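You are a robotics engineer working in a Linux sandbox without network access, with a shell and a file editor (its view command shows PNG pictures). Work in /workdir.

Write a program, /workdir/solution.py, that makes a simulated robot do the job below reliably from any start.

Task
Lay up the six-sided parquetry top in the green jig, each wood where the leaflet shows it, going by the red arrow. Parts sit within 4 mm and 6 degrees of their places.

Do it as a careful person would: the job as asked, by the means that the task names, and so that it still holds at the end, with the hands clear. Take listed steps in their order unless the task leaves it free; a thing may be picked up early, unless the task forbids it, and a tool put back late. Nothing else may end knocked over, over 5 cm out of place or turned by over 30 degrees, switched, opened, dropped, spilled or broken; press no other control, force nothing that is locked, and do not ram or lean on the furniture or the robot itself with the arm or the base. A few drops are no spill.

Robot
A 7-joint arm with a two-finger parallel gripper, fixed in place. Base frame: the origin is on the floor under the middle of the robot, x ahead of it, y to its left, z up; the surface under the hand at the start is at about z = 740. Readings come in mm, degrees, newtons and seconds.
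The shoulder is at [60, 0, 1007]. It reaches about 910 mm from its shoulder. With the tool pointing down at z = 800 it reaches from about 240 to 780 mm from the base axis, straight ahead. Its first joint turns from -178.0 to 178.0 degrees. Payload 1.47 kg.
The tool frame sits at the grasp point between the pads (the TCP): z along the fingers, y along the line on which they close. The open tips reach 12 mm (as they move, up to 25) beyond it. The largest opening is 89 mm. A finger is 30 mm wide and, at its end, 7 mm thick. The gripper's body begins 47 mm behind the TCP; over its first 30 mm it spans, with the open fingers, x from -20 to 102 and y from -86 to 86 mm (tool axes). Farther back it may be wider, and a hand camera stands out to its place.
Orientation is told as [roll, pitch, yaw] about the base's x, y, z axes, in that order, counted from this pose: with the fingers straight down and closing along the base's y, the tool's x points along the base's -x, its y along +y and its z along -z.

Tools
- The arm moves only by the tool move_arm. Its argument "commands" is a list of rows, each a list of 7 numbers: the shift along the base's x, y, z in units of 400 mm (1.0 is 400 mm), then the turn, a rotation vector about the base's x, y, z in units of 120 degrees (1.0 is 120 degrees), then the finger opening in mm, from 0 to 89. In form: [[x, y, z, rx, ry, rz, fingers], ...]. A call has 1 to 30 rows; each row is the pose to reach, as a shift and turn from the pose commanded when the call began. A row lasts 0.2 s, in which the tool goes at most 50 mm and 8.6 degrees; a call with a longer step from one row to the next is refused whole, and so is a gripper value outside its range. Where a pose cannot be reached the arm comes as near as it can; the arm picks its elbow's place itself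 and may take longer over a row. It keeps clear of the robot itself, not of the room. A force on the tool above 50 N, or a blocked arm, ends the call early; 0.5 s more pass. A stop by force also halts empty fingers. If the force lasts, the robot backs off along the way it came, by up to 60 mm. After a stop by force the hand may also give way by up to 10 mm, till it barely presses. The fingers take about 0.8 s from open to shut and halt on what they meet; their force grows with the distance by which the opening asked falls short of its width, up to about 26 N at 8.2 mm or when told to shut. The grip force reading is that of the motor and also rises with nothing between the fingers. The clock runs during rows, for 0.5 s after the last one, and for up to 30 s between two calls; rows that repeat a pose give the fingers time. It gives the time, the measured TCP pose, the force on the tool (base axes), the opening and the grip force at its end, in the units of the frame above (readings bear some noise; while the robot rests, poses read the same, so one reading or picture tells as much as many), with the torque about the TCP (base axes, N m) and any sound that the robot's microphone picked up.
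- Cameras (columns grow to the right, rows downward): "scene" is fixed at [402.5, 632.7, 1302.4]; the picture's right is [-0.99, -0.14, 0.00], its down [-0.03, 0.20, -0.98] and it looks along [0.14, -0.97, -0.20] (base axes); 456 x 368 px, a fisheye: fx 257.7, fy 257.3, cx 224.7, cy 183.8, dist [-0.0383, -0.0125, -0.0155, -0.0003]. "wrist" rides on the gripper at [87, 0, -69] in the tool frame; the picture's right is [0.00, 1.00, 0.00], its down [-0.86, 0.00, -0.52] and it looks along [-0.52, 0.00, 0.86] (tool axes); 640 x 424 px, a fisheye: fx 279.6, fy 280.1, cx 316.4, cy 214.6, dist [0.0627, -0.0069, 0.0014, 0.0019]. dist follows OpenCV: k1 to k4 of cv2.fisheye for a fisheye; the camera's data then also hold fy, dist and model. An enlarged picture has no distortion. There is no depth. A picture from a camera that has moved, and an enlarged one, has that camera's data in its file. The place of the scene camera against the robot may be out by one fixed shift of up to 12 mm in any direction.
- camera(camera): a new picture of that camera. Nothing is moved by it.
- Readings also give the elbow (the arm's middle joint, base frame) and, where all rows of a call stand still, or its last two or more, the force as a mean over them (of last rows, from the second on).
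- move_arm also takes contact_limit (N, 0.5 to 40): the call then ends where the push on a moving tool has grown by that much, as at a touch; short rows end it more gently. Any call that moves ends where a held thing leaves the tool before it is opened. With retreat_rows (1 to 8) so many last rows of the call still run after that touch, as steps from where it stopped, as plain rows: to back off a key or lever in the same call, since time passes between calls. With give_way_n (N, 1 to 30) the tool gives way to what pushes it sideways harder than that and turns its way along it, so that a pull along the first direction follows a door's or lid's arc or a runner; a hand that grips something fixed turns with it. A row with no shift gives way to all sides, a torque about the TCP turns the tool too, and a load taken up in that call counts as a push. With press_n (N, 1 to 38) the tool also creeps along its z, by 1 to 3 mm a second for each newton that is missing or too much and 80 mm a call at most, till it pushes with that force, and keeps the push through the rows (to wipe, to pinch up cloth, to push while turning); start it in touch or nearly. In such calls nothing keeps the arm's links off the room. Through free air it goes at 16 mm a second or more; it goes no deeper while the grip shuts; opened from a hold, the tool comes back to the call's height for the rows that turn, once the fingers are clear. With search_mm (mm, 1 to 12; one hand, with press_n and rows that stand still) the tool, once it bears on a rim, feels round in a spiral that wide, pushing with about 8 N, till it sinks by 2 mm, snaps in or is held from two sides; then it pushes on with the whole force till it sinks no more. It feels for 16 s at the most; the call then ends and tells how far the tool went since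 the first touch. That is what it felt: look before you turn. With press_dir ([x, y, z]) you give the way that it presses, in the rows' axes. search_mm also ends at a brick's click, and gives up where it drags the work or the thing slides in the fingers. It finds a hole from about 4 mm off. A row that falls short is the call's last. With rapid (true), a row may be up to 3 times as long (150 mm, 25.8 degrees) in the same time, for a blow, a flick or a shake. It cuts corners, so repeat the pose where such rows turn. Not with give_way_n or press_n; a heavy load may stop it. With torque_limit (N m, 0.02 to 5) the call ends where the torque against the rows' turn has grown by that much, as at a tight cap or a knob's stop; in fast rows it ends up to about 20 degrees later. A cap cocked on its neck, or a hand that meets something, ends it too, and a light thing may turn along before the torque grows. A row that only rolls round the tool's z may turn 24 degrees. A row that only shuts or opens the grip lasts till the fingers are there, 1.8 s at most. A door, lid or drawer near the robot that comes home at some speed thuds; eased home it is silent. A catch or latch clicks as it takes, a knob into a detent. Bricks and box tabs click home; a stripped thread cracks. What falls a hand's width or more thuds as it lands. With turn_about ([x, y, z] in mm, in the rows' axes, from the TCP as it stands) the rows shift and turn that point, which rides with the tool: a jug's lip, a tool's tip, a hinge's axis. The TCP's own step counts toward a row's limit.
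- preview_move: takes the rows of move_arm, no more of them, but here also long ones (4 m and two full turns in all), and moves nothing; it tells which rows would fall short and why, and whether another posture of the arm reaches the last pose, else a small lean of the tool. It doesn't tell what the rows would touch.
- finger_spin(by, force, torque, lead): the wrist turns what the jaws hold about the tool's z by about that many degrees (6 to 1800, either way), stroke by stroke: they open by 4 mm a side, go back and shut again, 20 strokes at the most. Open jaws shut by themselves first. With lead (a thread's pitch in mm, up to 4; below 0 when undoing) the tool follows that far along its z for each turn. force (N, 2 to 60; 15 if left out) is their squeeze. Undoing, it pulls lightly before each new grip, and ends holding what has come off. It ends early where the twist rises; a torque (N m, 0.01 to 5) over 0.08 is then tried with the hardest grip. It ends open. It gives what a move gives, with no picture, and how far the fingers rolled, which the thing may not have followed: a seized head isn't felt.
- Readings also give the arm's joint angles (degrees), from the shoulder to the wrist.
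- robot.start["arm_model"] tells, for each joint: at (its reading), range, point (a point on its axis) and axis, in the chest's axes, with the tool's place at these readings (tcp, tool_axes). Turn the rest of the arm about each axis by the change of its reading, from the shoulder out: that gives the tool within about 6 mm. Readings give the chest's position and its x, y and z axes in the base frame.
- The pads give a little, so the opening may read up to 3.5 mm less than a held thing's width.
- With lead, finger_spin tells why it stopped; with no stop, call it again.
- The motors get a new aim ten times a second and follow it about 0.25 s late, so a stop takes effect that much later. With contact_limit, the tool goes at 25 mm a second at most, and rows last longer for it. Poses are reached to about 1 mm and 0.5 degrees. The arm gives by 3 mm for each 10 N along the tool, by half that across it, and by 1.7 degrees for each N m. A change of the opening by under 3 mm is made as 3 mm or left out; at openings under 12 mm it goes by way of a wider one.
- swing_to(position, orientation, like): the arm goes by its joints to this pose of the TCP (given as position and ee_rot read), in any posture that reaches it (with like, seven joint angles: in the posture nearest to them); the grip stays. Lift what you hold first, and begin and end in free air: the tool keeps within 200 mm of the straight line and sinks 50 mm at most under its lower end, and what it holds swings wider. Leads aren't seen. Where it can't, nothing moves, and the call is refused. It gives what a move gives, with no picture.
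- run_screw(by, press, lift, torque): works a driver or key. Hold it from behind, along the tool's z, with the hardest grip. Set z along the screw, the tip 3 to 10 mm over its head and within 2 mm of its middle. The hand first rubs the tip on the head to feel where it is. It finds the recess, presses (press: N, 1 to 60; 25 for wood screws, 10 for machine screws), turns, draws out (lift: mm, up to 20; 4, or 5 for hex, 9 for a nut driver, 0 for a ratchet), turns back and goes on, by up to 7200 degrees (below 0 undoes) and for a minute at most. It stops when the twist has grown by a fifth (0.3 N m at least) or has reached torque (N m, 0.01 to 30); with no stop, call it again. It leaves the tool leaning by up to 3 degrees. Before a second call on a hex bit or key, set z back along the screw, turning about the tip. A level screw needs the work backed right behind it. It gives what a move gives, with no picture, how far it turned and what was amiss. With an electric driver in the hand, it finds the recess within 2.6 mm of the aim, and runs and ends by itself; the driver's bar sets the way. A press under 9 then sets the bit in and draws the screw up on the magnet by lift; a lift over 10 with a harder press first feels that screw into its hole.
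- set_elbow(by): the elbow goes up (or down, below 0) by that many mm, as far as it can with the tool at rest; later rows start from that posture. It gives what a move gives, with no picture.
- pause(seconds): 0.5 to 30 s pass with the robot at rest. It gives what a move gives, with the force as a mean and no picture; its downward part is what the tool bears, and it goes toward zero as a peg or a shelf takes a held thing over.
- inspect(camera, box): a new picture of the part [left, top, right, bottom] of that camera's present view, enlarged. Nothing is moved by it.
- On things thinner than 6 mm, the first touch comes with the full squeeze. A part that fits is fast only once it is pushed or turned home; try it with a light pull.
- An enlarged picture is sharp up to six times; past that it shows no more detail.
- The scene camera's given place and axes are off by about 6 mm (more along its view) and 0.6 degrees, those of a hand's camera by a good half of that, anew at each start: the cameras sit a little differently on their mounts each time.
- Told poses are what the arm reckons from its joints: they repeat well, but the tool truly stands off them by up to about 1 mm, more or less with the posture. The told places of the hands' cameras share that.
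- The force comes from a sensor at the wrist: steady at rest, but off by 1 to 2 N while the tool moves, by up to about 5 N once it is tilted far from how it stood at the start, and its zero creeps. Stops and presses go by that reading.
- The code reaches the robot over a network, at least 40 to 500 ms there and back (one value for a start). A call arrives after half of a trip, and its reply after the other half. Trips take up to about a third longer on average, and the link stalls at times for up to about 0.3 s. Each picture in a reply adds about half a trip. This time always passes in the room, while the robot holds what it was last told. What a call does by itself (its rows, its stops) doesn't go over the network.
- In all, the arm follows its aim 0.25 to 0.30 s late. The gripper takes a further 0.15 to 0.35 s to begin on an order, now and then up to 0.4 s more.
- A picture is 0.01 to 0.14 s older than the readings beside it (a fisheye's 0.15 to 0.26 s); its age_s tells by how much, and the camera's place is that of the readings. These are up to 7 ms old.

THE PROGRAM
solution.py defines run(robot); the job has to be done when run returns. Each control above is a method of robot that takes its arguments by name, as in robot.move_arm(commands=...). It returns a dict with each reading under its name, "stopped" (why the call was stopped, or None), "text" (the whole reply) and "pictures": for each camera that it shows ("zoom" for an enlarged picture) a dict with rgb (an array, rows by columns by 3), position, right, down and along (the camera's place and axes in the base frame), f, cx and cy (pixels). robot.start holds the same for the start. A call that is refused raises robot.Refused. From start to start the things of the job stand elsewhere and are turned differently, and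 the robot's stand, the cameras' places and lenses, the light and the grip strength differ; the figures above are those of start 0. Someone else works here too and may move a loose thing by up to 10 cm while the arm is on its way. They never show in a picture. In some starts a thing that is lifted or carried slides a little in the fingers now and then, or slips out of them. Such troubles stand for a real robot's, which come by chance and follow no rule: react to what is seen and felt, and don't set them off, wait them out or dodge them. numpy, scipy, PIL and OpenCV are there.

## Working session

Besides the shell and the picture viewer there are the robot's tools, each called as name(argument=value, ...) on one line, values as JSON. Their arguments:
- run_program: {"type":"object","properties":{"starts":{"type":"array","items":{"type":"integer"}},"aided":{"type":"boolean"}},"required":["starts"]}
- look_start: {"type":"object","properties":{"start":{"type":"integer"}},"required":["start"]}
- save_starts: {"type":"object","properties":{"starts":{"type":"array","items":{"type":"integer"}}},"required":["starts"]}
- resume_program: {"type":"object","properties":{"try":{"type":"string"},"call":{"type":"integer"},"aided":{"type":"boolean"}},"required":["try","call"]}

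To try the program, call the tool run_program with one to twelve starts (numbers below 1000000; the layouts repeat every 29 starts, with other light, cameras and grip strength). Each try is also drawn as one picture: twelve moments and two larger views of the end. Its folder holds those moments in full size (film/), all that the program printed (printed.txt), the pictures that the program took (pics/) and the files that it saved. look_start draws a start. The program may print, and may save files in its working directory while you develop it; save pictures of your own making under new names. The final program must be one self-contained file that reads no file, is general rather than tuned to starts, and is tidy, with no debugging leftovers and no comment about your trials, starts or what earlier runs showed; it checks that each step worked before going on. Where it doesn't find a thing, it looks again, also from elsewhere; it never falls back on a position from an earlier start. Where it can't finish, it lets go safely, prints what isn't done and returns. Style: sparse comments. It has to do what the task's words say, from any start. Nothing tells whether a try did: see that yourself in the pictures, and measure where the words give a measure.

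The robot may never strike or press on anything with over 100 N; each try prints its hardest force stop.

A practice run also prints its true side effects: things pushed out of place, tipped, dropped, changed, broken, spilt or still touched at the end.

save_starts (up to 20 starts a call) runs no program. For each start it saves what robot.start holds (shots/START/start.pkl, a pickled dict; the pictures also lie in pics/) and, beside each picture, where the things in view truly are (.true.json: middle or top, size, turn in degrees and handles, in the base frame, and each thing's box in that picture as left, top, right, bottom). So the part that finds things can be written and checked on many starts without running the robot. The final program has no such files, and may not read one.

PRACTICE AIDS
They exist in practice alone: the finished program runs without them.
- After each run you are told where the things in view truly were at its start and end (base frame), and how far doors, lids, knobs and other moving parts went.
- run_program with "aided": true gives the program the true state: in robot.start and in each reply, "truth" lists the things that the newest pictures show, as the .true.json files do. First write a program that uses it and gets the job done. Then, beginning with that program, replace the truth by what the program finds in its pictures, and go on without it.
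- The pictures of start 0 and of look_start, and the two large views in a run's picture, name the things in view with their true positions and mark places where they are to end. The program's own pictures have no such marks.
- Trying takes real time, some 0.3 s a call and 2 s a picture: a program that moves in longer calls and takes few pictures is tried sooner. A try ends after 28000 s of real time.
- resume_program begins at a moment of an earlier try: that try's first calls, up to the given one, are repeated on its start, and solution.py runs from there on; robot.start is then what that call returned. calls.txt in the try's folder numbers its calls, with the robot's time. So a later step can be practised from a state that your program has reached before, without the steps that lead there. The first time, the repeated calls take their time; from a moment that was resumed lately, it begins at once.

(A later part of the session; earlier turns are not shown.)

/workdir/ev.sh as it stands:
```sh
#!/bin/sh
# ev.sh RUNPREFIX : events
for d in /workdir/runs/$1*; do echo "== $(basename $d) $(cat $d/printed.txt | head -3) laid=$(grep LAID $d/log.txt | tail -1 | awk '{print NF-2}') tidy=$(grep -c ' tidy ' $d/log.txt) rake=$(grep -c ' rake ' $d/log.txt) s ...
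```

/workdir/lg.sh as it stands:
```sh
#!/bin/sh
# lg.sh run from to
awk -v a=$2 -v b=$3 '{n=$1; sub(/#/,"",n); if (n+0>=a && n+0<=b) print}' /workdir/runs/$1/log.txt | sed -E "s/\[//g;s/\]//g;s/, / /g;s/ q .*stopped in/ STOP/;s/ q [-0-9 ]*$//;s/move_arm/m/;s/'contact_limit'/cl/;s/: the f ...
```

run_program(starts=[104,110,87,88,90,92,95,97,100,103,108,114], aided=true)

```text
start 104: the program ran to its end; ended at 1109 s after 637 calls; force stops 0; side effects: none; picture: runs/016_start104/film.png
truly, at the start (base frame, mm): mitred border strip middle [580.0, 283.0, 750.0], turned 94.0 degrees; mitred border strip middle [399.0, 526.0, 750.0], turned 91.0 degrees; mitred border strip middle [707.0, 398.0, 750.0], turned 128.0 degrees; mitred border strip middle [705.0, -285.0, 750.0], turned -150.0 degrees; mitred border strip middle [656.0, -63.0, 750.0], turned 35.0 degrees; mitred border strip middle [546.0, -387.0, 750.0], turned 126.0 degrees; maple lozenge middle [595.0, 575.0, 750.0], turned 13.0 degrees; maple lozenge middle [508.0, 327.0, 750.0], turned -73.0 degrees; maple lozenge middle [418.0, -88.0, 750.0], turned 99.0 degrees; maple lozenge middle [670.0, 213.0, 750.0], turned -109.0 degrees; cherry lozenge middle [397.0, -191.0, 750.0], turned 19.0 degrees; cherry lozenge middle [325.0, -58.0, 750.0], turned 151.0 degrees; cherry lozenge middle [439.0, -357.0, 750.0], turned -44.0 degrees; cherry lozenge middle [347.0, 266.0, 750.0], turned -97.0 degrees; walnut lozenge middle [325.0, 388.0, 750.0], turned 150.0 degrees; walnut lozenge middle [523.0, -52.0, 750.0], turned 149.0 degrees
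truly, at the end (base frame, mm): mitred border strip middle [398.0, 56.0, 759.0], turned -60.0 degrees; mitred border strip middle [553.0, 57.0, 759.0], turned 60.0 degrees; mitred border strip middle [398.0, 145.0, 759.0], turned -120.0 degrees; mitred border strip middle [475.0, 189.0, 759.0], turned -180.0 degrees; mitred border strip middle [476.0, 11.0, 759.0], turned 0.0 degrees; mitred border strip middle [552.0, 145.0, 759.0], turned 120.0 degrees; maple lozenge middle [407.0, 101.0, 759.0], turned -90.0 degrees; maple lozenge middle [476.0, 139.0, 759.0], turned -90.0 degrees; maple lozenge middle [474.0, 61.0, 759.0], turned 90.0 degrees; maple lozenge middle [543.0, 100.0, 759.0], turned -90.0 degrees; cherry lozenge middle [510.0, 119.0, 759.0], turned 30.0 degrees; cherry lozenge middle [509.0, 41.0, 759.0], turned -150.0 degrees; cherry lozenge middle [441.0, 159.0, 759.0], turned 30.0 degrees; cherry lozenge middle [441.0, 81.0, 759.0], turned -150.0 degrees; walnut lozenge middle [509.0, 80.0, 759.0], turned -30.0 degrees; walnut lozenge middle [441.0, 41.0, 759.0], turned 150.0 degrees

start 110: the program ran to its end; ended at 1003 s after 623 calls; force stops 0; side effects: none; picture: runs/016_start110/film.png
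truly, at the start (base frame, mm): mitred border strip middle [430.0, 479.0, 750.0], turned -21.0 degrees; mitred border strip middle [562.0, 490.0, 750.0], turned -93.0 degrees; mitred border strip middle [622.0, 553.0, 750.0], turned 111.0 degrees; mitred border strip middle [550.0, 64.0, 750.0], turned 8.0 degrees; mitred border strip middle [750.0, 3.0, 750.0], turned 53.0 degrees; mitred border strip middle [551.0, -18.0, 750.0], turned 165.0 degrees; maple lozenge middle [351.0, 575.0, 750.0], turned 95.0 degrees; maple lozenge middle [604.0, 374.0, 750.0], turned -29.0 degrees; maple lozenge middle [276.0, -52.0, 750.0], turned -76.0 degrees; maple lozenge middle [370.0, 679.0, 750.0], turned -75.0 degrees; cherry lozenge middle [430.0, -5.0, 750.0], turned 99.0 degrees; cherry lozenge middle [354.0, -160.0, 750.0], turned -89.0 degrees; cherry lozenge middle [241.0, 196.0, 750.0], turned 38.0 degrees; cherry lozenge middle [280.0, 480.0, 750.0], turned 148.0 degrees; walnut lozenge middle [246.0, 341.0, 750.0], turned -73.0 degrees; walnut lozenge middle [413.0, 100.0, 750.0], turned 79.0 degrees
truly, at the end (base frame, mm): mitred border strip middle [502.0, 345.0, 759.0], turned 120.0 degrees; mitred border strip middle [425.0, 390.0, 759.0], turned -180.0 degrees; mitred border strip middle [347.0, 255.0, 759.0], turned -60.0 degrees; mitred border strip middle [503.0, 256.0, 759.0], turned 60.0 degrees; mitred border strip middle [348.0, 345.0, 759.0], turned -120.0 degrees; mitred border strip middle [425.0, 211.0, 759.0], turned 180.0 degrees; maple lozenge middle [425.0, 340.0, 759.0], turned 90.0 degrees; maple lozenge middle [425.0, 261.0, 759.0], turned 90.0 degrees; maple lozenge middle [357.0, 301.0, 759.0], turned 90.0 degrees; maple lozenge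 middle [493.0, 301.0, 759.0], turned -90.0 degrees; cherry lozenge middle [391.0, 281.0, 759.0], turned -150.0 degrees; cherry lozenge middle [459.0, 320.0, 759.0], turned 29.0 degrees; cherry lozenge middle [391.0, 359.0, 759.0], turned 30.0 degrees; cherry lozenge middle [459.0, 241.0, 759.0], turned 29.0 degrees; walnut lozenge middle [391.0, 320.0, 759.0], turned 150.0 degrees; walnut lozenge middle [459.0, 359.0, 759.0], turned 149.0 degrees

start 87: the program ran to its end; ended at 919 s after 550 calls; force stops 0; side effects: none; picture: runs/016_start87/film.png
truly, at the start (base frame, mm): mitred border strip middle [666.0, 170.0, 750.0], turned 107.0 degrees; mitred border strip middle [736.0, 392.0, 750.0], turned 46.0 degrees; mitred border strip middle [573.0, 515.0, 750.0], turned 43.0 degrees; mitred border strip middle [562.0, -135.0, 750.0], turned 13.0 degrees; mitred border strip middle [674.0, -24.0, 750.0], turned 89.0 degrees; mitred border strip middle [616.0, -368.0, 750.0], turned -149.0 degrees; maple lozenge middle [403.0, 273.0, 750.0], turned 171.0 degrees; maple lozenge middle [301.0, 215.0, 750.0], turned -45.0 degrees; maple lozenge middle [481.0, -402.0, 750.0], turned 13.0 degrees; maple lozenge middle [579.0, 240.0, 750.0], turned -169.0 degrees; cherry lozenge middle [458.0, -282.0, 750.0], turned 26.0 degrees; cherry lozenge middle [321.0, -376.0, 750.0], turned -18.0 degrees; cherry lozenge middle [333.0, -236.0, 750.0], turned 89.0 degrees; cherry lozenge middle [468.0, 198.0, 750.0], turned -3.0 degrees; walnut lozenge middle [531.0, 384.0, 750.0], turned 99.0 degrees; walnut lozenge middle [644.0, -208.0, 750.0], turned -179.0 degrees
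truly, at the end (base frame, mm): mitred border strip middle [398.0, 95.0, 759.0], turned -120.0 degrees; mitred border strip middle [553.0, 6.0, 759.0], turned 60.0 degrees; mitred border strip middle [475.0, -39.0, 759.0], turned 0.0 degrees; mitred border strip middle [398.0, 5.0, 759.0], turned 120.0 degrees; mitred border strip middle [475.0, 140.0, 759.0], turned -180.0 degrees; mitred border strip middle [552.0, 95.0, 759.0], turned 120.0 degrees; maple lozenge middle [475.0, 89.0, 759.0], turned -90.0 degrees; maple lozenge middle [475.0, 11.0, 759.0], turned -90.0 degrees; maple lozenge middle [407.0, 50.0, 759.0], turned 90.0 degrees; maple lozenge middle [543.0, 51.0, 759.0], turned 90.0 degrees; cherry lozenge middle [441.0, 31.0, 759.0], turned 30.0 degrees; cherry lozenge middle [509.0, 70.0, 759.0], turned 30.0 degrees; cherry lozenge middle [509.0, -9.0, 759.0], turned -150.0 degrees; cherry lozenge middle [441.0, 109.0, 759.0], turned 30.0 degrees; walnut lozenge middle [508.0, 109.0, 759.0], turned -29.0 degrees; walnut lozenge middle [441.0, 70.0, 759.0], turned 150.0 degrees

start 88: the program ran to its end; ended at 1106 s after 603 calls; force stops 0; side effects: none; picture: runs/016_start88/film.png
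truly, at the start (base frame, mm): mitred border strip middle [664.0, 164.0, 750.0], turned 81.0 degrees; mitred border strip middle [659.0, 323.0, 750.0], turned -20.0 degrees; mitred border strip middle [522.0, 322.0, 750.0], turned 135.0 degrees; mitred border strip middle [559.0, -174.0, 750.0], turned -35.0 degrees; mitred border strip middle [656.0, -159.0, 750.0], turned 73.0 degrees; mitred border strip middle [748.0, -247.0, 750.0], turned -130.0 degrees; maple lozenge middle [326.0, 495.0, 750.0], turned -170.0 degrees; maple lozenge middle [519.0, 449.0, 750.0], turned -13.0 degrees; maple lozenge middle [549.0, -306.0, 750.0], turned 65.0 degrees; maple lozenge middle [640.0, 426.0, 750.0], turned 69.0 degrees; cherry lozenge middle [545.0, -433.0, 750.0], turned 156.0 degrees; cherry lozenge middle [335.0, -166.0, 750.0], turned 62.0 degrees; cherry lozenge middle [411.0, -381.0, 750.0], turned 18.0 degrees; cherry lozenge middle [385.0, 214.0, 750.0], turned -116.0 degrees; walnut lozenge middle [376.0, 329.0, 750.0], turned -160.0 degrees; walnut lozenge middle [657.0, 31.0, 750.0], turned 82.0 degrees
truly, at the end (base frame, mm): mitred border strip middle [475.0, -39.0, 759.0], turned 0.0 degrees; mitred border strip middle [475.0, 140.0, 759.0], turned -180.0 degrees; mitred border strip middle [552.0, 95.0, 759.0], turned 120.0 degrees; mitred border strip middle [398.0, 5.0, 759.0], turned -60.0 degrees; mitred border strip middle [553.0, 6.0, 759.0], turned 60.0 degrees; mitred border strip middle [397.0, 94.0, 759.0], turned -120.0 degrees; maple lozenge middle [476.0, 12.0, 759.0], turned 90.0 degrees; maple lozenge middle [543.0, 50.0, 759.0], turned -89.0 degrees; maple lozenge middle [475.0, 89.0, 759.0], turned 91.0 degrees; maple lozenge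 middle [407.0, 49.0, 759.0], turned 90.0 degrees; cherry lozenge middle [441.0, 108.0, 759.0], turned -150.0 degrees; cherry lozenge middle [509.0, 70.0, 759.0], turned -150.0 degrees; cherry lozenge middle [441.0, 31.0, 759.0], turned 30.0 degrees; cherry lozenge middle [510.0, -8.0, 759.0], turned -150.0 degrees; walnut lozenge middle [442.0, -8.0, 759.0], turned 150.0 degrees; walnut lozenge middle [442.0, 69.0, 759.0], turned -29.0 degrees

start 90: the program ran to its end; ended at 1081 s after 605 calls; force stops 0; side effects: none; picture: runs/016_start90/film.png
truly, at the start (base frame, mm): mitred border strip middle [680.0, 297.0, 750.0], turned -51.0 degrees; mitred border strip middle [599.0, 135.0, 750.0], turned -82.0 degrees; mitred border strip middle [547.0, 306.0, 750.0], turned 52.0 degrees; mitred border strip middle [659.0, -152.0, 750.0], turned 38.0 degrees; mitred border strip middle [709.0, -336.0, 750.0], turned -171.0 degrees; mitred border strip middle [649.0, -475.0, 750.0], turned -2.0 degrees; maple lozenge middle [371.0, 345.0, 750.0], turned -163.0 degrees; maple lozenge middle [675.0, 160.0, 750.0], turned 97.0 degrees; maple lozenge middle [315.0, -434.0, 750.0], turned -135.0 degrees; maple lozenge middle [363.0, 235.0, 750.0], turned -94.0 degrees; cherry lozenge middle [577.0, -347.0, 750.0], turned -129.0 degrees; cherry lozenge middle [321.0, -234.0, 750.0], turned 124.0 degrees; cherry lozenge middle [419.0, -468.0, 750.0], turned 130.0 degrees; cherry lozenge middle [454.0, 191.0, 750.0], turned -51.0 degrees; walnut lozenge middle [327.0, 112.0, 750.0], turned 148.0 degrees; walnut lozenge middle [654.0, -2.0, 750.0], turned 160.0 degrees
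truly, at the end (base frame, mm): mitred border strip middle [552.0, -95.0, 759.0], turned 60.0 degrees; mitred border strip middle [552.0, -5.0, 759.0], turned 120.0 degrees; mitred border strip middle [398.0, -94.0, 759.0], turned -60.0 degrees; mitred border strip middle [475.0, -139.0, 759.0], turned 0.0 degrees; mitred border strip middle [476.0, 40.0, 759.0], turned -180.0 degrees; mitred border strip middle [398.0, -5.0, 759.0], turned -120.0 degrees; maple lozenge middle [476.0, -89.0, 759.0], turned 90.0 degrees; maple lozenge middle [407.0, -50.0, 759.0], turned 90.0 degrees; maple lozenge middle [475.0, -10.0, 759.0], turned -90.0 degrees; maple lozenge middle [543.0, -50.0, 759.0], turned 90.0 degrees; cherry lozenge middle [442.0, 9.0, 759.0], turned 30.0 degrees; cherry lozenge middle [509.0, -109.0, 759.0], turned -150.0 degrees; cherry lozenge middle [442.0, -69.0, 759.0], turned -150.0 degrees; cherry lozenge middle [509.0, -30.0, 759.0], turned 30.0 degrees; walnut lozenge middle [509.0, -69.0, 759.0], turned 151.0 degrees; walnut lozenge middle [441.0, -30.0, 759.0], turned 151.0 degrees

start 92: the program ran to its end; ended at 1011 s after 572 calls; force stops 0; side effects: none; picture: runs/016_start92/film.png
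truly, at the start (base frame, mm): mitred border strip middle [344.0, 502.0, 750.0], turned 120.0 degrees; mitred border strip middle [471.0, 589.0, 750.0], turned 145.0 degrees; mitred border strip middle [222.0, 616.0, 750.0], turned 117.0 degrees; mitred border strip middle [732.0, 315.0, 750.0], turned 133.0 degrees; mitred border strip middle [647.0, 327.0, 750.0], turned -45.0 degrees; mitred border strip middle [737.0, 101.0, 750.0], turned 143.0 degrees; maple lozenge middle [153.0, 467.0, 750.0], turned 88.0 degrees; maple lozenge middle [388.0, 722.0, 750.0], turned -55.0 degrees; maple lozenge middle [555.0, -32.0, 750.0], turned -68.0 degrees; maple lozenge middle [99.0, 585.0, 750.0], turned 94.0 degrees; cherry lozenge middle [707.0, 27.0, 750.0], turned 123.0 degrees; cherry lozenge middle [524.0, 161.0, 750.0], turned -150.0 degrees; cherry lozenge middle [649.0, -90.0, 750.0], turned 156.0 degrees; cherry lozenge middle [302.0, 182.0, 750.0], turned 171.0 degrees; walnut lozenge middle [218.0, 371.0, 750.0], turned 139.0 degrees; walnut lozenge middle [609.0, 101.0, 750.0], turned 87.0 degrees
truly, at the end (base frame, mm): mitred border strip middle [420.0, 214.0, 759.0], turned -15.0 degrees; mitred border strip middle [355.0, 278.0, 759.0], turned -75.0 degrees; mitred border strip middle [505.0, 237.0, 759.0], turned 45.0 degrees; mitred border strip middle [379.0, 364.0, 759.0], turned -135.0 degrees; mitred border strip middle [528.0, 323.0, 759.0], turned 105.0 degrees; mitred border strip middle [466.0, 387.0, 759.0], turned 165.0 degrees; maple lozenge middle [470.0, 273.0, 759.0], turned 135.0 degrees; maple lozenge middle [394.0, 253.0, 759.0], turned -45.0 degrees; maple lozenge middle [415.0, 328.0, 759.0], turned -45.0 degrees; maple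 lozenge middle [490.0, 349.0, 759.0], turned -45.0 degrees; cherry lozenge middle [377.0, 318.0, 759.0], turned -105.0 degrees; cherry lozenge middle [452.0, 339.0, 759.0], turned -105.0 degrees; cherry lozenge middle [433.0, 263.0, 759.0], turned -105.0 degrees; cherry lozenge middle [507.0, 283.0, 759.0], turned -104.0 degrees; walnut lozenge middle [480.0, 312.0, 759.0], turned -165.0 degrees; walnut lozenge middle [424.0, 366.0, 759.0], turned -165.0 degrees

start 95: the program ran to its end; ended at 1242 s after 670 calls; force stops 0; side effects: none; picture: runs/016_start95/film.png
truly, at the start (base frame, mm): mitred border strip middle [339.0, 528.0, 750.0], turned -31.0 degrees; mitred border strip middle [418.0, 569.0, 750.0], turned -5.0 degrees; mitred border strip middle [747.0, 22.0, 750.0], turned 67.0 degrees; mitred border strip middle [662.0, 386.0, 750.0], turned -64.0 degrees; mitred border strip middle [620.0, 68.0, 750.0], turned -34.0 degrees; maple lozenge middle [157.0, 542.0, 750.0], turned -120.0 degrees; maple lozenge middle [523.0, 457.0, 750.0], turned -64.0 degrees; maple lozenge middle [564.0, -70.0, 750.0], turned -93.0 degrees; maple lozenge middle [240.0, 693.0, 750.0], turned -112.0 degrees; cherry lozenge middle [821.0, 170.0, 750.0], turned 33.0 degrees; cherry lozenge middle [690.0, 213.0, 750.0], turned -52.0 degrees; cherry lozenge middle [568.0, 244.0, 750.0], turned 135.0 degrees; cherry lozenge middle [255.0, 486.0, 750.0], turned -87.0 degrees; walnut lozenge middle [149.0, 323.0, 750.0], turned 11.0 degrees; walnut lozenge middle [764.0, 286.0, 750.0], turned -69.0 degrees; walnut lozenge middle [85.0, 434.0, 750.0], turned 133.0 degrees
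truly, at the end (base frame, mm): mitred border strip middle [430.0, 422.0, 759.0], turned 165.0 degrees; mitred border strip middle [493.0, 359.0, 759.0], turned 105.0 degrees; mitred border strip middle [320.0, 313.0, 759.0], turned -75.0 degrees; mitred border strip middle [470.0, 273.0, 759.0], turned 45.0 degrees; mitred border strip middle [344.0, 399.0, 759.0], turned -135.0 degrees; mitred border strip middle [383.0, 250.0, 759.0], turned 165.0 degrees; maple lozenge middle [379.0, 364.0, 759.0], turned -45.0 degrees; maple lozenge middle [455.0, 384.0, 759.0], turned -45.0 degrees; maple lozenge middle [435.0, 309.0, 759.0], turned -45.0 degrees; maple lozenge middle [359.0, 288.0, 759.0], turned 135.0 degrees; cherry lozenge middle [341.0, 353.0, 759.0], turned 75.0 degrees; cherry lozenge middle [397.0, 299.0, 759.0], turned -105.0 degrees; cherry lozenge middle [417.0, 374.0, 759.0], turned 74.0 degrees; cherry lozenge middle [473.0, 319.0, 759.0], turned -105.0 degrees; walnut lozenge middle [444.0, 346.0, 759.0], turned 14.0 degrees; walnut lozenge middle [368.0, 325.0, 759.0], turned 15.0 degrees

start 97: the program ran to its end; ended at 1026 s after 591 calls; force stops 0; side effects: none; picture: runs/016_start97/film.png
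truly, at the start (base frame, mm): mitred border strip middle [626.0, -156.0, 750.0], turned -58.0 degrees; mitred border strip middle [572.0, 87.0, 750.0], turned 94.0 degrees; mitred border strip middle [608.0, 198.0, 750.0], turned 16.0 degrees; mitred border strip middle [556.0, -417.0, 750.0], turned 45.0 degrees; mitred border strip middle [602.0, -285.0, 750.0], turned 115.0 degrees; mitred border strip middle [319.0, -567.0, 750.0], turned -179.0 degrees; maple lozenge middle [330.0, 99.0, 750.0], turned 142.0 degrees; maple lozenge middle [616.0, 289.0, 750.0], turned -38.0 degrees; maple lozenge middle [336.0, -437.0, 750.0], turned -28.0 degrees; maple lozenge middle [476.0, 349.0, 750.0], turned -93.0 degrees; cherry lozenge middle [511.0, -526.0, 750.0], turned 108.0 degrees; cherry lozenge middle [249.0, -256.0, 750.0], turned -72.0 degrees; cherry lozenge middle [428.0, -430.0, 750.0], turned -74.0 degrees; cherry lozenge middle [481.0, 71.0, 750.0], turned 166.0 degrees; walnut lozenge middle [273.0, 217.0, 750.0], turned -12.0 degrees; walnut lozenge middle [498.0, -290.0, 750.0], turned -161.0 degrees
truly, at the end (base frame, mm): mitred border strip middle [425.0, -189.0, 759.0], turned 0.0 degrees; mitred border strip middle [503.0, -56.0, 759.0], turned -60.0 degrees; mitred border strip middle [348.0, -144.0, 759.0], turned -60.0 degrees; mitred border strip middle [503.0, -144.0, 759.0], turned 60.0 degrees; mitred border strip middle [426.0, -10.0, 759.0], turned -180.0 degrees; mitred border strip middle [348.0, -55.0, 759.0], turned -120.0 degrees; maple lozenge middle [426.0, -139.0, 759.0], turned 90.0 degrees; maple lozenge middle [357.0, -100.0, 759.0], turned -90.0 degrees; maple lozenge middle [426.0, -60.0, 759.0], turned -90.0 degrees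; maple lozenge middle [493.0, -100.0, 759.0], turned 90.0 degrees; cherry lozenge middle [459.0, -159.0, 759.0], turned 30.0 degrees; cherry lozenge middle [391.0, -120.0, 759.0], turned 30.0 degrees; cherry lozenge middle [391.0, -41.0, 759.0], turned 30.0 degrees; cherry lozenge middle [459.0, -81.0, 759.0], turned -149.0 degrees; walnut lozenge middle [460.0, -120.0, 759.0], turned -30.0 degrees; walnut lozenge middle [392.0, -80.0, 759.0], turned 150.0 degrees

start 100: the program ran to its end; ended at 1149 s after 610 calls; force stops 0; side effects: none; picture: runs/016_start100/film.png
truly, at the start (base frame, mm): mitred border strip middle [80.0, 458.0, 750.0], turned 38.0 degrees; mitred border strip middle [424.0, 574.0, 750.0], turned 151.0 degrees; mitred border strip middle [259.0, 659.0, 750.0], turned -43.0 degrees; mitred border strip middle [613.0, 414.0, 750.0], turned 147.0 degrees; mitred border strip middle [572.0, 111.0, 750.0], turned 105.0 degrees; mitred border strip middle [681.0, 324.0, 750.0], turned -147.0 degrees; maple lozenge middle [-116.0, 674.0, 750.0], turned -104.0 degrees; maple lozenge middle [66.0, 669.0, 750.0], turned -132.0 degrees; maple lozenge middle [486.0, 54.0, 750.0], turned 65.0 degrees; maple lozenge middle [206.0, 595.0, 750.0], turned 172.0 degrees; cherry lozenge middle [527.0, 342.0, 750.0], turned -38.0 degrees; cherry lozenge middle [308.0, 177.0, 750.0], turned -87.0 degrees; cherry lozenge middle [435.0, 138.0, 750.0], turned 85.0 degrees; cherry lozenge middle [168.0, 810.0, 750.0], turned 47.0 degrees; walnut lozenge middle [216.0, 272.0, 750.0], turned -96.0 degrees; walnut lozenge middle [405.0, 340.0, 750.0], turned 61.0 degrees
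truly, at the end (base frame, mm): mitred border strip middle [277.0, 356.0, 759.0], turned 165.0 degrees; mitred border strip middle [364.0, 379.0, 759.0], turned 45.0 degrees; mitred border strip middle [237.0, 505.0, 759.0], turned -135.0 degrees; mitred border strip middle [214.0, 419.0, 759.0], turned -75.0 degrees; mitred border strip middle [324.0, 528.0, 759.0], turned 165.0 degrees; mitred border strip middle [387.0, 465.0, 759.0], turned 105.0 degrees; maple lozenge middle [349.0, 490.0, 759.0], turned -45.0 degrees; maple lozenge middle [252.0, 393.0, 759.0], turned -45.0 degrees; maple lozenge middle [329.0, 415.0, 759.0], turned 135.0 degrees; maple lozenge middle [273.0, 470.0, 759.0], turned 136.0 degrees; cherry lozenge middle [292.0, 404.0, 759.0], turned -105.0 degrees; cherry lozenge middle [367.0, 424.0, 759.0], turned -105.0 degrees; cherry lozenge middle [311.0, 480.0, 759.0], turned 75.0 degrees; cherry lozenge middle [235.0, 459.0, 759.0], turned 75.0 degrees; walnut lozenge middle [339.0, 453.0, 759.0], turned -166.0 degrees; walnut lozenge middle [263.0, 432.0, 759.0], turned 14.0 degrees

start 103: the program ran to its end; ended at 997 s after 593 calls; force stops 0; side effects: none; picture: runs/016_start103/film.png
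truly, at the start (base frame, mm): mitred border strip middle [599.0, 339.0, 750.0], turned -122.0 degrees; mitred border strip middle [703.0, 442.0, 750.0], turned -116.0 degrees; mitred border strip middle [576.0, 536.0, 750.0], turned -42.0 degrees; mitred border strip middle [545.0, -102.0, 750.0], turned -81.0 degrees; mitred border strip middle [657.0, 87.0, 750.0], turned -85.0 degrees; mitred border strip middle [678.0, -362.0, 750.0], turned -36.0 degrees; maple lozenge middle [417.0, 386.0, 750.0], turned 160.0 degrees; maple lozenge middle [333.0, 262.0, 750.0], turned -118.0 degrees; maple lozenge middle [603.0, -257.0, 750.0], turned -162.0 degrees; maple lozenge middle [525.0, 439.0, 750.0], turned -6.0 degrees; cherry lozenge middle [437.0, -147.0, 750.0], turned -147.0 degrees; cherry lozenge middle [282.0, 143.0, 750.0], turned 22.0 degrees; cherry lozenge middle [410.0, -268.0, 750.0], turned 73.0 degrees; cherry lozenge middle [422.0, 499.0, 750.0], turned -64.0 degrees; walnut lozenge middle [271.0, 395.0, 750.0], turned 42.0 degrees; walnut lozenge middle [328.0, -101.0, 750.0], turned 121.0 degrees
truly, at the end (base frame, mm): mitred border strip middle [398.0, 55.0, 759.0], turned 120.0 degrees; mitred border strip middle [398.0, 145.0, 759.0], turned -120.0 degrees; mitred border strip middle [552.0, 56.0, 759.0], turned 60.0 degrees; mitred border strip middle [552.0, 145.0, 759.0], turned -60.0 degrees; mitred border strip middle [476.0, 190.0, 759.0], turned -180.0 degrees; mitred border strip middle [475.0, 11.0, 759.0], turned 0.0 degrees; maple lozenge middle [475.0, 139.0, 759.0], turned 90.0 degrees; maple lozenge middle [475.0, 61.0, 759.0], turned 90.0 degrees; maple lozenge middle [407.0, 101.0, 759.0], turned 91.0 degrees; maple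 lozenge middle [543.0, 100.0, 759.0], turned -89.0 degrees; cherry lozenge middle [442.0, 81.0, 759.0], turned -150.0 degrees; cherry lozenge middle [510.0, 42.0, 759.0], turned 30.0 degrees; cherry lozenge middle [509.0, 119.0, 759.0], turned -150.0 degrees; cherry lozenge middle [441.0, 159.0, 759.0], turned -150.0 degrees; walnut lozenge middle [442.0, 119.0, 759.0], turned -31.0 degrees; walnut lozenge middle [441.0, 41.0, 759.0], turned 150.0 degrees

start 108: the program ran to its end; ended at 845 s after 568 calls; force stops 0; side effects: none; picture: runs/016_start108/film.png
truly, at the start (base frame, mm): mitred border strip middle [717.0, 168.0, 750.0], turned -67.0 degrees; mitred border strip middle [628.0, 63.0, 750.0], turned -180.0 degrees; mitred border strip middle [554.0, 266.0, 750.0], turned -5.0 degrees; mitred border strip middle [654.0, -141.0, 750.0], turned -63.0 degrees; mitred border strip middle [601.0, -401.0, 750.0], turned -87.0 degrees; mitred border strip middle [714.0, -535.0, 750.0], turned -143.0 degrees; maple lozenge middle [338.0, 78.0, 750.0], turned -128.0 degrees; maple lozenge middle [516.0, 30.0, 750.0], turned 5.0 degrees; maple lozenge middle [415.0, -516.0, 750.0], turned -5.0 degrees; maple lozenge middle [445.0, 174.0, 750.0], turned 79.0 degrees; cherry lozenge middle [545.0, -564.0, 750.0], turned -101.0 degrees; cherry lozenge middle [311.0, -402.0, 750.0], turned 130.0 degrees; cherry lozenge middle [457.0, -423.0, 750.0], turned 103.0 degrees; cherry lozenge middle [425.0, 46.0, 750.0], turned -77.0 degrees; walnut lozenge middle [293.0, -123.0, 750.0], turned -47.0 degrees; walnut lozenge middle [422.0, -323.0, 750.0], turned -87.0 degrees
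truly, at the end (base frame, mm): mitred border strip middle [475.0, -60.0, 759.0], turned -180.0 degrees; mitred border strip middle [552.0, -105.0, 759.0], turned 120.0 degrees; mitred border strip middle [397.0, -194.0, 759.0], turned 120.0 degrees; mitred border strip middle [475.0, -239.0, 759.0], turned 0.0 degrees; mitred border strip middle [552.0, -195.0, 759.0], turned 60.0 degrees; mitred border strip middle [398.0, -105.0, 759.0], turned -120.0 degrees; maple lozenge middle [475.0, -111.0, 759.0], turned -90.0 degrees; maple lozenge middle [544.0, -150.0, 759.0], turned 90.0 degrees; maple lozenge middle [408.0, -150.0, 759.0], turned -90.0 degrees; maple lozenge middle [475.0, -188.0, 759.0], turned -90.0 degrees; cherry lozenge middle [509.0, -209.0, 759.0], turned 30.0 degrees; cherry lozenge middle [509.0, -130.0, 759.0], turned -150.0 degrees; cherry lozenge middle [441.0, -169.0, 759.0], turned -150.0 degrees; cherry lozenge middle [441.0, -91.0, 759.0], turned 30.0 degrees; walnut lozenge middle [441.0, -130.0, 759.0], turned -30.0 degrees; walnut lozenge middle [509.0, -170.0, 759.0], turned -31.0 degrees

start 114: the program ran to its end; ended at 804 s after 522 calls; force stops 0; side effects: none; picture: runs/016_start114/film.png
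truly, at the start (base frame, mm): mitred border strip middle [607.0, 245.0, 750.0], turned 5.0 degrees; mitred border strip middle [678.0, 367.0, 750.0], turned 28.0 degrees; mitred border strip middle [538.0, 505.0, 750.0], turned 179.0 degrees; mitred border strip middle [520.0, -156.0, 750.0], turned -86.0 degrees; mitred border strip middle [614.0, -5.0, 750.0], turned -134.0 degrees; mitred border strip middle [618.0, -155.0, 750.0], turned 53.0 degrees; maple lozenge middle [360.0, 382.0, 750.0], turned -73.0 degrees; maple lozenge middle [596.0, 133.0, 750.0], turned 90.0 degrees; maple lozenge middle [267.0, -142.0, 750.0], turned 89.0 degrees; maple lozenge middle [500.0, 407.0, 750.0], turned 120.0 degrees; cherry lozenge middle [370.0, -205.0, 750.0], turned -150.0 degrees; cherry lozenge middle [251.0, -4.0, 750.0], turned -108.0 degrees; cherry lozenge middle [604.0, -267.0, 750.0], turned -73.0 degrees; cherry lozenge middle [380.0, 504.0, 750.0], turned -178.0 degrees; walnut lozenge middle [359.0, 250.0, 750.0], turned 40.0 degrees; walnut lozenge middle [463.0, -109.0, 750.0], turned -93.0 degrees
truly, at the end (base frame, mm): mitred border strip middle [425.0, 11.0, 759.0], turned 1.0 degrees; mitred border strip middle [503.0, 56.0, 759.0], turned 60.0 degrees; mitred border strip middle [425.0, 189.0, 759.0], turned 180.0 degrees; mitred border strip middle [348.0, 145.0, 759.0], turned 60.0 degrees; mitred border strip middle [502.0, 145.0, 759.0], turned 120.0 degrees; mitred border strip middle [348.0, 55.0, 759.0], turned -60.0 degrees; maple lozenge middle [425.0, 61.0, 759.0], turned -90.0 degrees; maple lozenge middle [356.0, 100.0, 759.0], turned 90.0 degrees; maple lozenge middle [425.0, 139.0, 759.0], turned 90.0 degrees; maple lozenge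 middle [492.0, 100.0, 759.0], turned 90.0 degrees; cherry lozenge middle [458.0, 42.0, 759.0], turned -150.0 degrees; cherry lozenge middle [390.0, 159.0, 759.0], turned -149.0 degrees; cherry lozenge middle [459.0, 120.0, 759.0], turned 30.0 degrees; cherry lozenge middle [391.0, 80.0, 759.0], turned -150.0 degrees; walnut lozenge middle [459.0, 81.0, 759.0], turned -30.0 degrees; walnut lozenge middle [458.0, 159.0, 759.0], turned -31.0 degrees
```

```bash
cd /workdir; ./ev.sh 016 130 12; python3 dev/t33.py 016
```

```text
== 016_start100  laid=18 tidy=8 rake=0 shift=5 #608 END real 859.42 cpu 93.25
#56 STRAY strip 0.74 [98.09, 529.41, 749.99] yaw 177.86 tilt 87.41 true ([99.0, 530.0, 751.0], -2.0, 90)
#62 CHAOS 6 21
#62 TROUBLE a part slipped out of the fingers
#69 STRAY strip 0.84 [57.94, 568.51, 748.06] yaw -141.37 tilt 2.72 true ([59.0, 569.0, 750.0], 39.0, 180)
#91 TROUBLE a strip did not seat
#99 STRAY strip 0.77 [322.24, 528.23, 757.3] yaw 165.25 tilt 3.13 true ([323.0, 528.0, 759.0], -15.0, 180)
#136 TROUBLE a strip did not seat
#143 STRAY strip 0.78 [277.52, 355.53, 758.2] yaw -15.22 tilt 1.55 true ([277.0, 356.0, 759.0], 165.0, 180)
== 016_start103  laid=18 tidy=7 rake=1 shift=4 #587 END real 824.18 cpu 93.0
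#56 STRAY strip 0.83 [651.72, -43.58, 750.37] yaw 118.89 tilt 87.06 true ([652.0, -44.0, 751.0], 119.0, 90)
#99 CHAOS 5 9
#99 TROUBLE a part slipped out of the fingers
#106 STRAY strip 0.87 [510.54, 268.14, 751.13] yaw -14.04 tilt 1.09 true ([510.0, 268.0, 750.0], 166.0, 180)
#241 CHAOS 10 22
#241 TROUBLE a part slipped out of the fingers
#248 STRAY maple 0.88 [384.37, 195.68, 767.39] yaw -162.09 tilt 32.51 true ([384.0, 195.0, 767.0], -162.0, 33)
#408 CHAOS 4 8
#408 TROUBLE a part slipped out of the fingers
#415 STRAY cherry 0.84 [439.43, -71.82, 750.24] yaw -23.41 tilt 1.41 true ([440.0, -72.0, 750.0], 157.0, 180)
== 016_start104  laid=18 tidy=8 rake=1 shift=6 #631 END real 871.77 cpu 112.11
#56 STRAY strip 0.9 [455.98, -262.07, 752.83] yaw 93.79 tilt 87.17 true ([457.0, -262.0, 751.0], 94.0, 90)
    61 move 3 stopped in row 3: the held thing left the tool; the commanded pose is now the measured one
#61 TROUBLE a part slipped out of the fingers
#68 STRAY strip 0.85 [460.07, -259.0, 752.59] yaw 99.89 tilt 87.41 true ([461.0, -260.0, 751.0], 100.0, 90)
#77 CHAOS 1 3
#77 TROUBLE a part slipped out of the fingers
#84 STRAY strip 0.82 [459.65, -261.22, 753.21] yaw 100.94 tilt 87.69 true ([460.0, -262.0, 751.0], 101.0, 90)
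#188 TROUBLE the grip missed
#195 STRAY strip 0.81 [689.6, -235.85, 752.0] yaw -142.59 tilt 1.1 true ([690.0, -237.0, 750.0], -143.0, 0)
#212 CHAOS 2 3
    348 move 15 stopped in row 15: the held thing left the tool; the commanded pose is now the measured one
#348 TROUBLE a part slipped out of the fingers
== 016_start108  laid=18 tidy=8 rake=1 shift=4 #562 END real 746.6 cpu 87.66
#56 STRAY strip 0.8 [555.23, 250.86, 749.87] yaw 154.07 tilt 88.7 true ([555.0, 251.0, 751.0], 154.0, 90)
#121 CHAOS 3 4
#121 TROUBLE a part slipped out of the fingers
#128 STRAY strip 0.77 [475.53, -236.01, 758.86] yaw 2.42 tilt 1.82 true ([475.0, -236.0, 759.0], 2.0, 0)
#292 CHAOS 1 4
#292 TROUBLE a part slipped out of the fingers
#299 STRAY maple 0.84 [542.35, -150.81, 759.94] yaw -89.3 tilt 1.37 true ([543.0, -151.0, 759.0], 91.0, 0)
#442 CHAOS 5 7
#442 TROUBLE a part slipped out of the fingers
#449 STRAY cherry 0.73 [507.7, -207.78, 760.83] yaw -151.31 tilt 9.54 true ([509.0, -208.0, 759.0], 29.0, 0)
== 016_start110  laid=18 tidy=4 rake=1 shift=7 #617 END real 859.81 cpu 104.95
#54 STRAY strip 0.78 [531.54, -61.35, 751.19] yaw 105.03 tilt 87.54 true ([531.0, -61.0, 751.0], 105.0, 90)
#74 CHAOS 0 11
#74 TROUBLE a part slipped out of the fingers
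#81 STRAY strip 0.85 [527.13, -18.05, 750.25] yaw -64.34 tilt 0.83 true ([527.0, -18.0, 750.0], 116.0, 180)
    131 move 3 stopped in row 3: the held thing left the tool; the commanded pose is now the measured one
#131 TROUBLE a part slipped out of the fingers
#138 STRAY strip 0.8 [429.86, 492.07, 749.96] yaw -32.69 tilt 0.71 true ([429.0, 493.0, 750.0], -32.0, 0)
#286 TROUBLE the fingers met something on the way down
#295 STRAY maple 0.82 [271.99, -105.06, 750.45] yaw 98.24 tilt 0.95 true ([272.0, -105.0, 750.0], -82.0, 0)
#486 CHAOS 5 12
#486 TROUBLE a part slipped out of the fingers
#493 STRAY walnut 0.81 [393.63, 231.13, 778.86] yaw -67.67 tilt 0.52 true ([413.0, 100.0, 750.0], 79.0, 0)
== 016_start114  laid=18 tidy=5 rake=0 shift=4 #520 END real 717.66 cpu 84.3
#40 TROUBLE x3 the grip missed
#48 STRAY strip 0.8 [521.68, -234.5, 750.05] yaw -85.33 tilt 0.5 true ([521.0, -235.0, 750.0], -86.0, 0)
#72 STRAY strip 0.8 [492.24, -244.35, 750.62] yaw 114.52 tilt 89.63 true ([492.0, -245.0, 751.0], -66.0, 90)
#129 GONE {'strip': 1}
#182 CHAOS 1 4
#182 TROUBLE a part slipped out of the fingers
#189 STRAY strip 0.79 [425.11, 13.37, 758.3] yaw 1.96 tilt 1.88 true ([425.0, 13.0, 759.0], 2.0, 0)
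== 016_start87  laid=18 tidy=3 rake=0 shift=5 #546 END real 793.82 cpu 88.4
#54 STRAY strip 0.83 [555.16, -292.71, 750.87] yaw -147.6 tilt 89.22 true ([556.0, -292.0, 751.0], -147.0, 90)
#105 CHAOS 9 11
#105 TROUBLE a part slipped out of the fingers
#112 STRAY strip 0.66 [474.89, 139.26, 760.4] yaw 179.65 tilt 3.47 true ([475.0, 139.0, 759.0], 180.0, 0)
#217 TROUBLE the grip missed
#224 STRAY strip 0.73 [646.01, -357.2, 750.7] yaw 48.61 tilt 0.76 true ([646.0, -358.0, 750.0], 48.0, 0)
#274 CHAOS 11 14
#274 TROUBLE a part slipped out of the fingers
#281 STRAY maple 0.84 [507.19, 75.25, 758.61] yaw -118.01 tilt 2.72 true ([507.0, 75.0, 759.0], -118.0, 180)
== 016_start88  laid=18 tidy=8 rake=0 shift=5 #599 END real 864.33 cpu 89.72
#56 STRAY strip 0.84 [452.32, -279.27, 750.48] yaw 84.02 tilt 87.13 true ([452.0, -280.0, 751.0], 84.0, 90)
#241 CHAOS 5 12
#241 TROUBLE a part slipped out of the fingers
#248 STRAY maple 0.85 [523.05, -110.59, 754.61] yaw 82.16 tilt 14.14 true ([523.0, -111.0, 754.0], 83.0, 14)
#293 CHAOS 7 14
#293 TROUBLE a part slipped out of the fingers
#300 STRAY maple 0.76 [539.3, 227.15, 750.66] yaw 121.89 tilt 5.48 true ([539.0, 226.0, 750.0], -59.0, 0)
    373 move 21 stopped in row 7: the held thing left the tool; the commanded pose is now the measured one
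#373 TROUBLE a part slipped out of the fingers
#380 STRAY cherry 0.85 [369.66, -118.58, 749.27] yaw 90.69 tilt 1.27 true ([370.0, -119.0, 750.0], 91.0, 0)
== 016_start90  laid=18 tidy=4 rake=0 shift=5 #597 END real 863.65 cpu 100.71
#54 STRAY strip 0.8 [432.36, -337.92, 750.98] yaw -101.79 tilt 88.2 true ([432.0, -338.0, 751.0], -101.0, 90)
#73 TROUBLE the grip missed
#80 STRAY strip 0.84 [523.6, -290.72, 749.84] yaw 18.09 tilt 1.74 true ([523.0, -291.0, 750.0], 18.0, 0)
#90 CHAOS 2 3
#90 TROUBLE a part slipped out of the fingers
#97 STRAY strip 0.86 [525.47, -290.24, 749.79] yaw 17.55 tilt 0.85 true ([525.0, -291.0, 750.0], 18.0, 0)
#269 CHAOS 6 12
#269 TROUBLE a part slipped out of the fingers
#276 STRAY maple 0.88 [411.92, 86.9, 757.7] yaw -122.57 tilt 13.4 true ([411.0, 87.0, 757.0], -123.0, 13)
#341 CHAOS 3 21
#341 TROUBLE a part slipped out of the fingers
#348 STRAY maple 0.81 [555.02, 104.2, 749.61] yaw 21.93 tilt 1.92 true ([555.0, 104.0, 750.0], -158.0, 0)
== 016_start92  laid=18 tidy=8 rake=1 shift=6 #570 END real 788.48 cpu 84.45
#54 STRAY strip 0.86 [372.11, 536.13, 751.92] yaw 119.25 tilt 86.5 true ([372.0, 536.0, 751.0], 119.0, 90)
#60 CHAOS 19 24
#60 TROUBLE a part slipped out of the fingers
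#67 STRAY strip 0.72 [360.29, 494.72, 750.06] yaw -12.56 tilt 88.14 true ([361.0, 495.0, 751.0], -13.0, 90)
== 016_start95  laid=18 tidy=10 rake=0 shift=6 #662 END real 948.13 cpu 101.12
#56 STRAY strip 0.77 [613.0, 56.65, 749.5] yaw 106.29 tilt 89.49 true ([613.0, 57.0, 751.0], 106.0, 90)
#116 CHAOS 2 3
#116 TROUBLE a part slipped out of the fingers
#123 STRAY strip 0.88 [419.7, 594.06, 749.49] yaw -6.21 tilt 0.88 true ([419.0, 594.0, 750.0], -6.0, 0)
#211 GONE {'maple': 1}
#239 CHAOS 8 15
#239 TROUBLE a part slipped out of the fingers
#246 STRAY maple 0.84 [283.48, 437.5, 749.73] yaw -161.73 tilt 3.56 true ([283.0, 438.0, 750.0], -161.0, 0)
#296 CHAOS 13 16
#296 TROUBLE a part slipped out of the fingers
#303 STRAY maple 0.72 [364.65, 315.53, 766.52] yaw -92.49 tilt 89.09 true ([364.0, 316.0, 768.0], 88.0, 90)
#392 CHAOS 0 4
== 016_start97  laid=18 tidy=2 rake=0 shift=5 #585 END real 872.08 cpu 109.81
#56 STRAY strip 0.81 [612.26, 124.02, 749.99] yaw -107.49 tilt 87.45 true ([612.0, 123.0, 751.0], 73.0, 90)
#65 CHAOS 4 7
#65 TROUBLE a part slipped out of the fingers
#73 STRAY strip 0.81 [486.79, 182.05, 751.6] yaw 92.15 tilt 89.74 true ([487.0, 181.0, 751.0], -88.0, 90)
#115 TROUBLE the fingers met something on the way down
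#122 STRAY strip 0.77 [560.61, 154.67, 750.51] yaw 17.26 tilt 1.77 true ([561.0, 153.0, 750.0], 17.0, 0)
    233 move 9 stopped in row 3: the held thing left the tool; the commanded pose is now the measured one
#233 TROUBLE a part slipped out of the fingers
#240 STRAY maple 0.89 [339.97, 94.11, 751.28] yaw -51.15 tilt 0.72 true ([339.0, 93.0, 750.0], 129.0, 0)
#349 CHAOS 12 15
#349 TROUBLE a part slipped out of the fingers
#356 STRAY cherry 0.79 [450.49, -96.32, 771.64] yaw 60.44 tilt 34.11 true ([450.0, -98.0, 771.0], 59.0, 35)
16_start100 swivel [17. 27. 61.] elbow z 1062.0 leaf gap 194 wrist err [14. 23. 63.] q7max 154.9 q1max 95.6
16_start103 swivel [ 6. 25. 57.] elbow z 1070.9 leaf gap 157 wrist err [  6.  21. 158.] q7max 138.5 q1max 170.7
16_start104 swivel [ 4. 24. 57.] elbow z 1069.2 leaf gap 172 wrist err [  4.  22. 135.] q7max 139.7 q1max 170.0
16_start108 swivel [ 2. 19. 68.] elbow z 1005.0 leaf gap 164 wrist err [  3.  20. 139.] q7max 141.9 q1max 123.2
16_start110 swivel [14. 33. 60.] elbow z 1049.0 leaf gap 101 wrist err [ 14.  27. 130.] q7max 141.5 q1max 174.2
16_start114 swivel [ 3. 18. 59.] elbow z 1069.0 leaf gap 157 wrist err [ 5. 23. 95.] q7max 127.5 q1max 166.0
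016_start87 swivel [  2.  20. 102.] elbow z 1042.0 leaf gap 181 wrist err [  3.  19. 158.] q7max 175.6 q1max 102.6
016_start88 swivel [  3.  15. 117.] elbow z 872.9 leaf gap 180 wrist err [  4.  19. 137.] q7max 175.8 q1max 164.7
016_start90 swivel [ 5. 22. 34.] elbow z 1062.9 leaf gap 196 wrist err [  6.  23. 167.] q7max 146.5 q1max 117.8
016_start92 swivel [ 6. 17. 59.] elbow z 1031.9 leaf gap 164 wrist err [  7.  20. 134.] q7max 134.6 q1max 94.8
016_start95 swivel [ 8. 26. 69.] elbow z 1043.0 leaf gap 189 wrist err [  9.  23. 138.] q7max 135.1 q1max 133.6
016_start97 swivel [ 5. 19. 61.] elbow z 1096.8 leaf gap 200 wrist err [  6.  22. 170.] q7max 146.8 q1max 175.1
```

```bash
cd /workdir && grep -E "seat" runs/016_start100/log.txt | tr '\n' ' '; ./lg.sh 016_start100 80 92; ./lg.sh 016_start100 3 5;  ./lg.sh 016_start100 133 136; for r in runs/016*; do echo $r $(grep -E " seat " $r/log.txt | awk '{print $3}' | sort -n | sed -n '1p;2p;$p' | tr '\n' ' ') $(grep -c seat2 $r/log.txt); done
```

```text
#90 seat -2.4 #91 TROUBLE a strip did not seat #135 seat -1.6 #136 TROUBLE a strip did not seat #180 seat 0.4 #200 seat 0.3 #220 seat 0.0 #240 seat 0.0 #260 seat 0.3 #280 seat 0.2 #299 seat 0.3 #318 seat 0.0 #338 seat 0.0 #358 seat 0.3 #406 seat 0.1 #426 seat 0.1 #455 seat 0.2 #498 seat 0.0 #527 seat 0.2 #556 seat 0.3 #576 seat 0.1 #605 seat 0.2 80 m 9  172.7 322.5 528.8 826.6 0.0 -0.1 165.3 F -0.6 -0.2 -0.2 T 0.04 -0.07 0.01 w 21.6 25.1
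81 m 2  174.1 323.1 528.6 818.8 -0.1 0.0 164.8 F -0.2 -0.2 -0.1 T 0.02 -0.02 0.01 w 21.6 25.2
82 inspect 258 100 381 354 
#82 held -1.33 0.3 2.94 0.12 -0.05 0.11 0.9
83 camera  
#83 sight 299 0.63
84 m 3  177.7 324.5 527.9 809.9 0.0 0.0 164.8 F -0.1 -0.3 0.0 T 0.04 0.0 0.01 w 21.6 25.3
#84 err -0.07 -0.42 0.13 0.01 -0.21 jig -0.02 -0.0 low 0.5
85 m 12 {cl: 10} 181.0 325.1 527.2 790.7 0.1 -0.2 164.8 F -1.6 -3.6 4.6 T -0.04 0.06 0.07 w 21.6 25.0
#85 in 0.42 -1.14 2.89 0.08 0.23 -0.21 -1.6 -3.6 4.6 -0.04 0.06 0.07
86 m 3 {cl: 3} 182.6 324.4 527.5 787.4 0.4 -0.1 165.0 F -0.5 -1.2 -0.1 T 0.03 -0.01 0.02 w 21.6 24.8 STOP row 3
87 m 2  184.4 324.2 527.3 788.5 0.0 0.2 165.0 F -0.6 -0.2 -0.1 T 0.02 -0.08 0.01 w 25.6 0.0
88 m 2  185.8 324.6 527.5 814.5 0.0 0.2 165.0 F -0.5 -0.3 0.0 T 0.04 -0.05 0.01 w 25.6 0.1
89 m 3  187.3 323.1 528.1 812.1 0.0 0.2 165.0 F -0.2 -0.4 0.2 T 0.05 -0.02 0.01 w 0.0 20.5
90 m 8 {cl: 4} 190.2 323.2 528.5 791.5 0.0 0.2 165.0 F -0.4 -0.4 0.7 T 0.03 -0.02 0.01 w 0.0 20.1 STOP row 8
#90 seat -2.4
91 m 2  191.6 322.4 528.2 831.5 0.2 0.0 164.9 F -0.1 -0.5 -0.2 T 0.06 0.0 0.0 w 0.0 20.3
#91 TROUBLE a strip did not seat
92 m 3  193.1 322.3 528.2 889.5 0.2 0.0 165.0 F -0.5 -0.4 -0.3 T 0.05 -0.05 0.01 w 0.0 19.9
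3 m 6  5.8 301.1 438.9 803.7 0.0 -0.2 -118.8 F 0.0 0.1 0.3 T 0.0 0.0 -0.01 w 21.6 0.0
4 m 17 {cl: 2} 9.1 301.0 439.1 774.9 0.0 0.0 -118.8 F -0.2 -0.6 0.8 T 0.03 0.0 0.01 w 21.6 0.1 STOP row 12
5 m 2  10.6 300.9 438.4 844.1 0.1 0.0 -118.8 F -0.3 -0.4 -0.4 T 0.04 -0.03 0.0 w 21.6 0.1
133 m 2  277.1 278.8 353.4 814.5 0.0 0.2 165.0 F -0.3 -0.4 0.1 T 0.05 -0.03 0.0 w 25.6 0.0
134 m 3  278.6 277.2 356.6 812.1 0.1 0.2 165.0 F 0.0 -0.6 -0.1 T 0.1 -0.01 0.0 w 0.0 20.1
135 m 8 {cl: 4} 281.3 276.9 356.5 792.3 0.1 0.1 165.0 F -0.3 -0.6 1.1 T 0.04 0.0 0.0 w 0.0 19.5 STOP row 8
#135 seat -1.6
136 m 2  282.7 276.8 356.6 832.0 0.2 -0.1 165.0 F -0.3 -0.3 0.0 T 0.03 -0.03 0.0 w 0.0 20.0
#136 TROUBLE a strip did not seat
runs/016_start100 -2.4 -1.6 0.4 0
runs/016_start103 -0.3 -0.3 0.1 0
runs/016_start104 -0.4 -0.2 0.5 0
runs/016_start108 0.0 0.0 0.3 0
runs/016_start110 -0.4 -0.3 0.3 0
runs/016_start114 -0.2 -0.2 0.2 0
runs/016_start87 -0.3 -0.2 0.1 0
runs/016_start88 -0.1 0.0 0.3 0
runs/016_start90 -0.2 -0.1 0.2 0
runs/016_start92 -0.3 -0.2 0.1 0
runs/016_start95 -0.0 0.1 0.3 0
runs/016_start97 -0.3 -0.2 0.2 0
```

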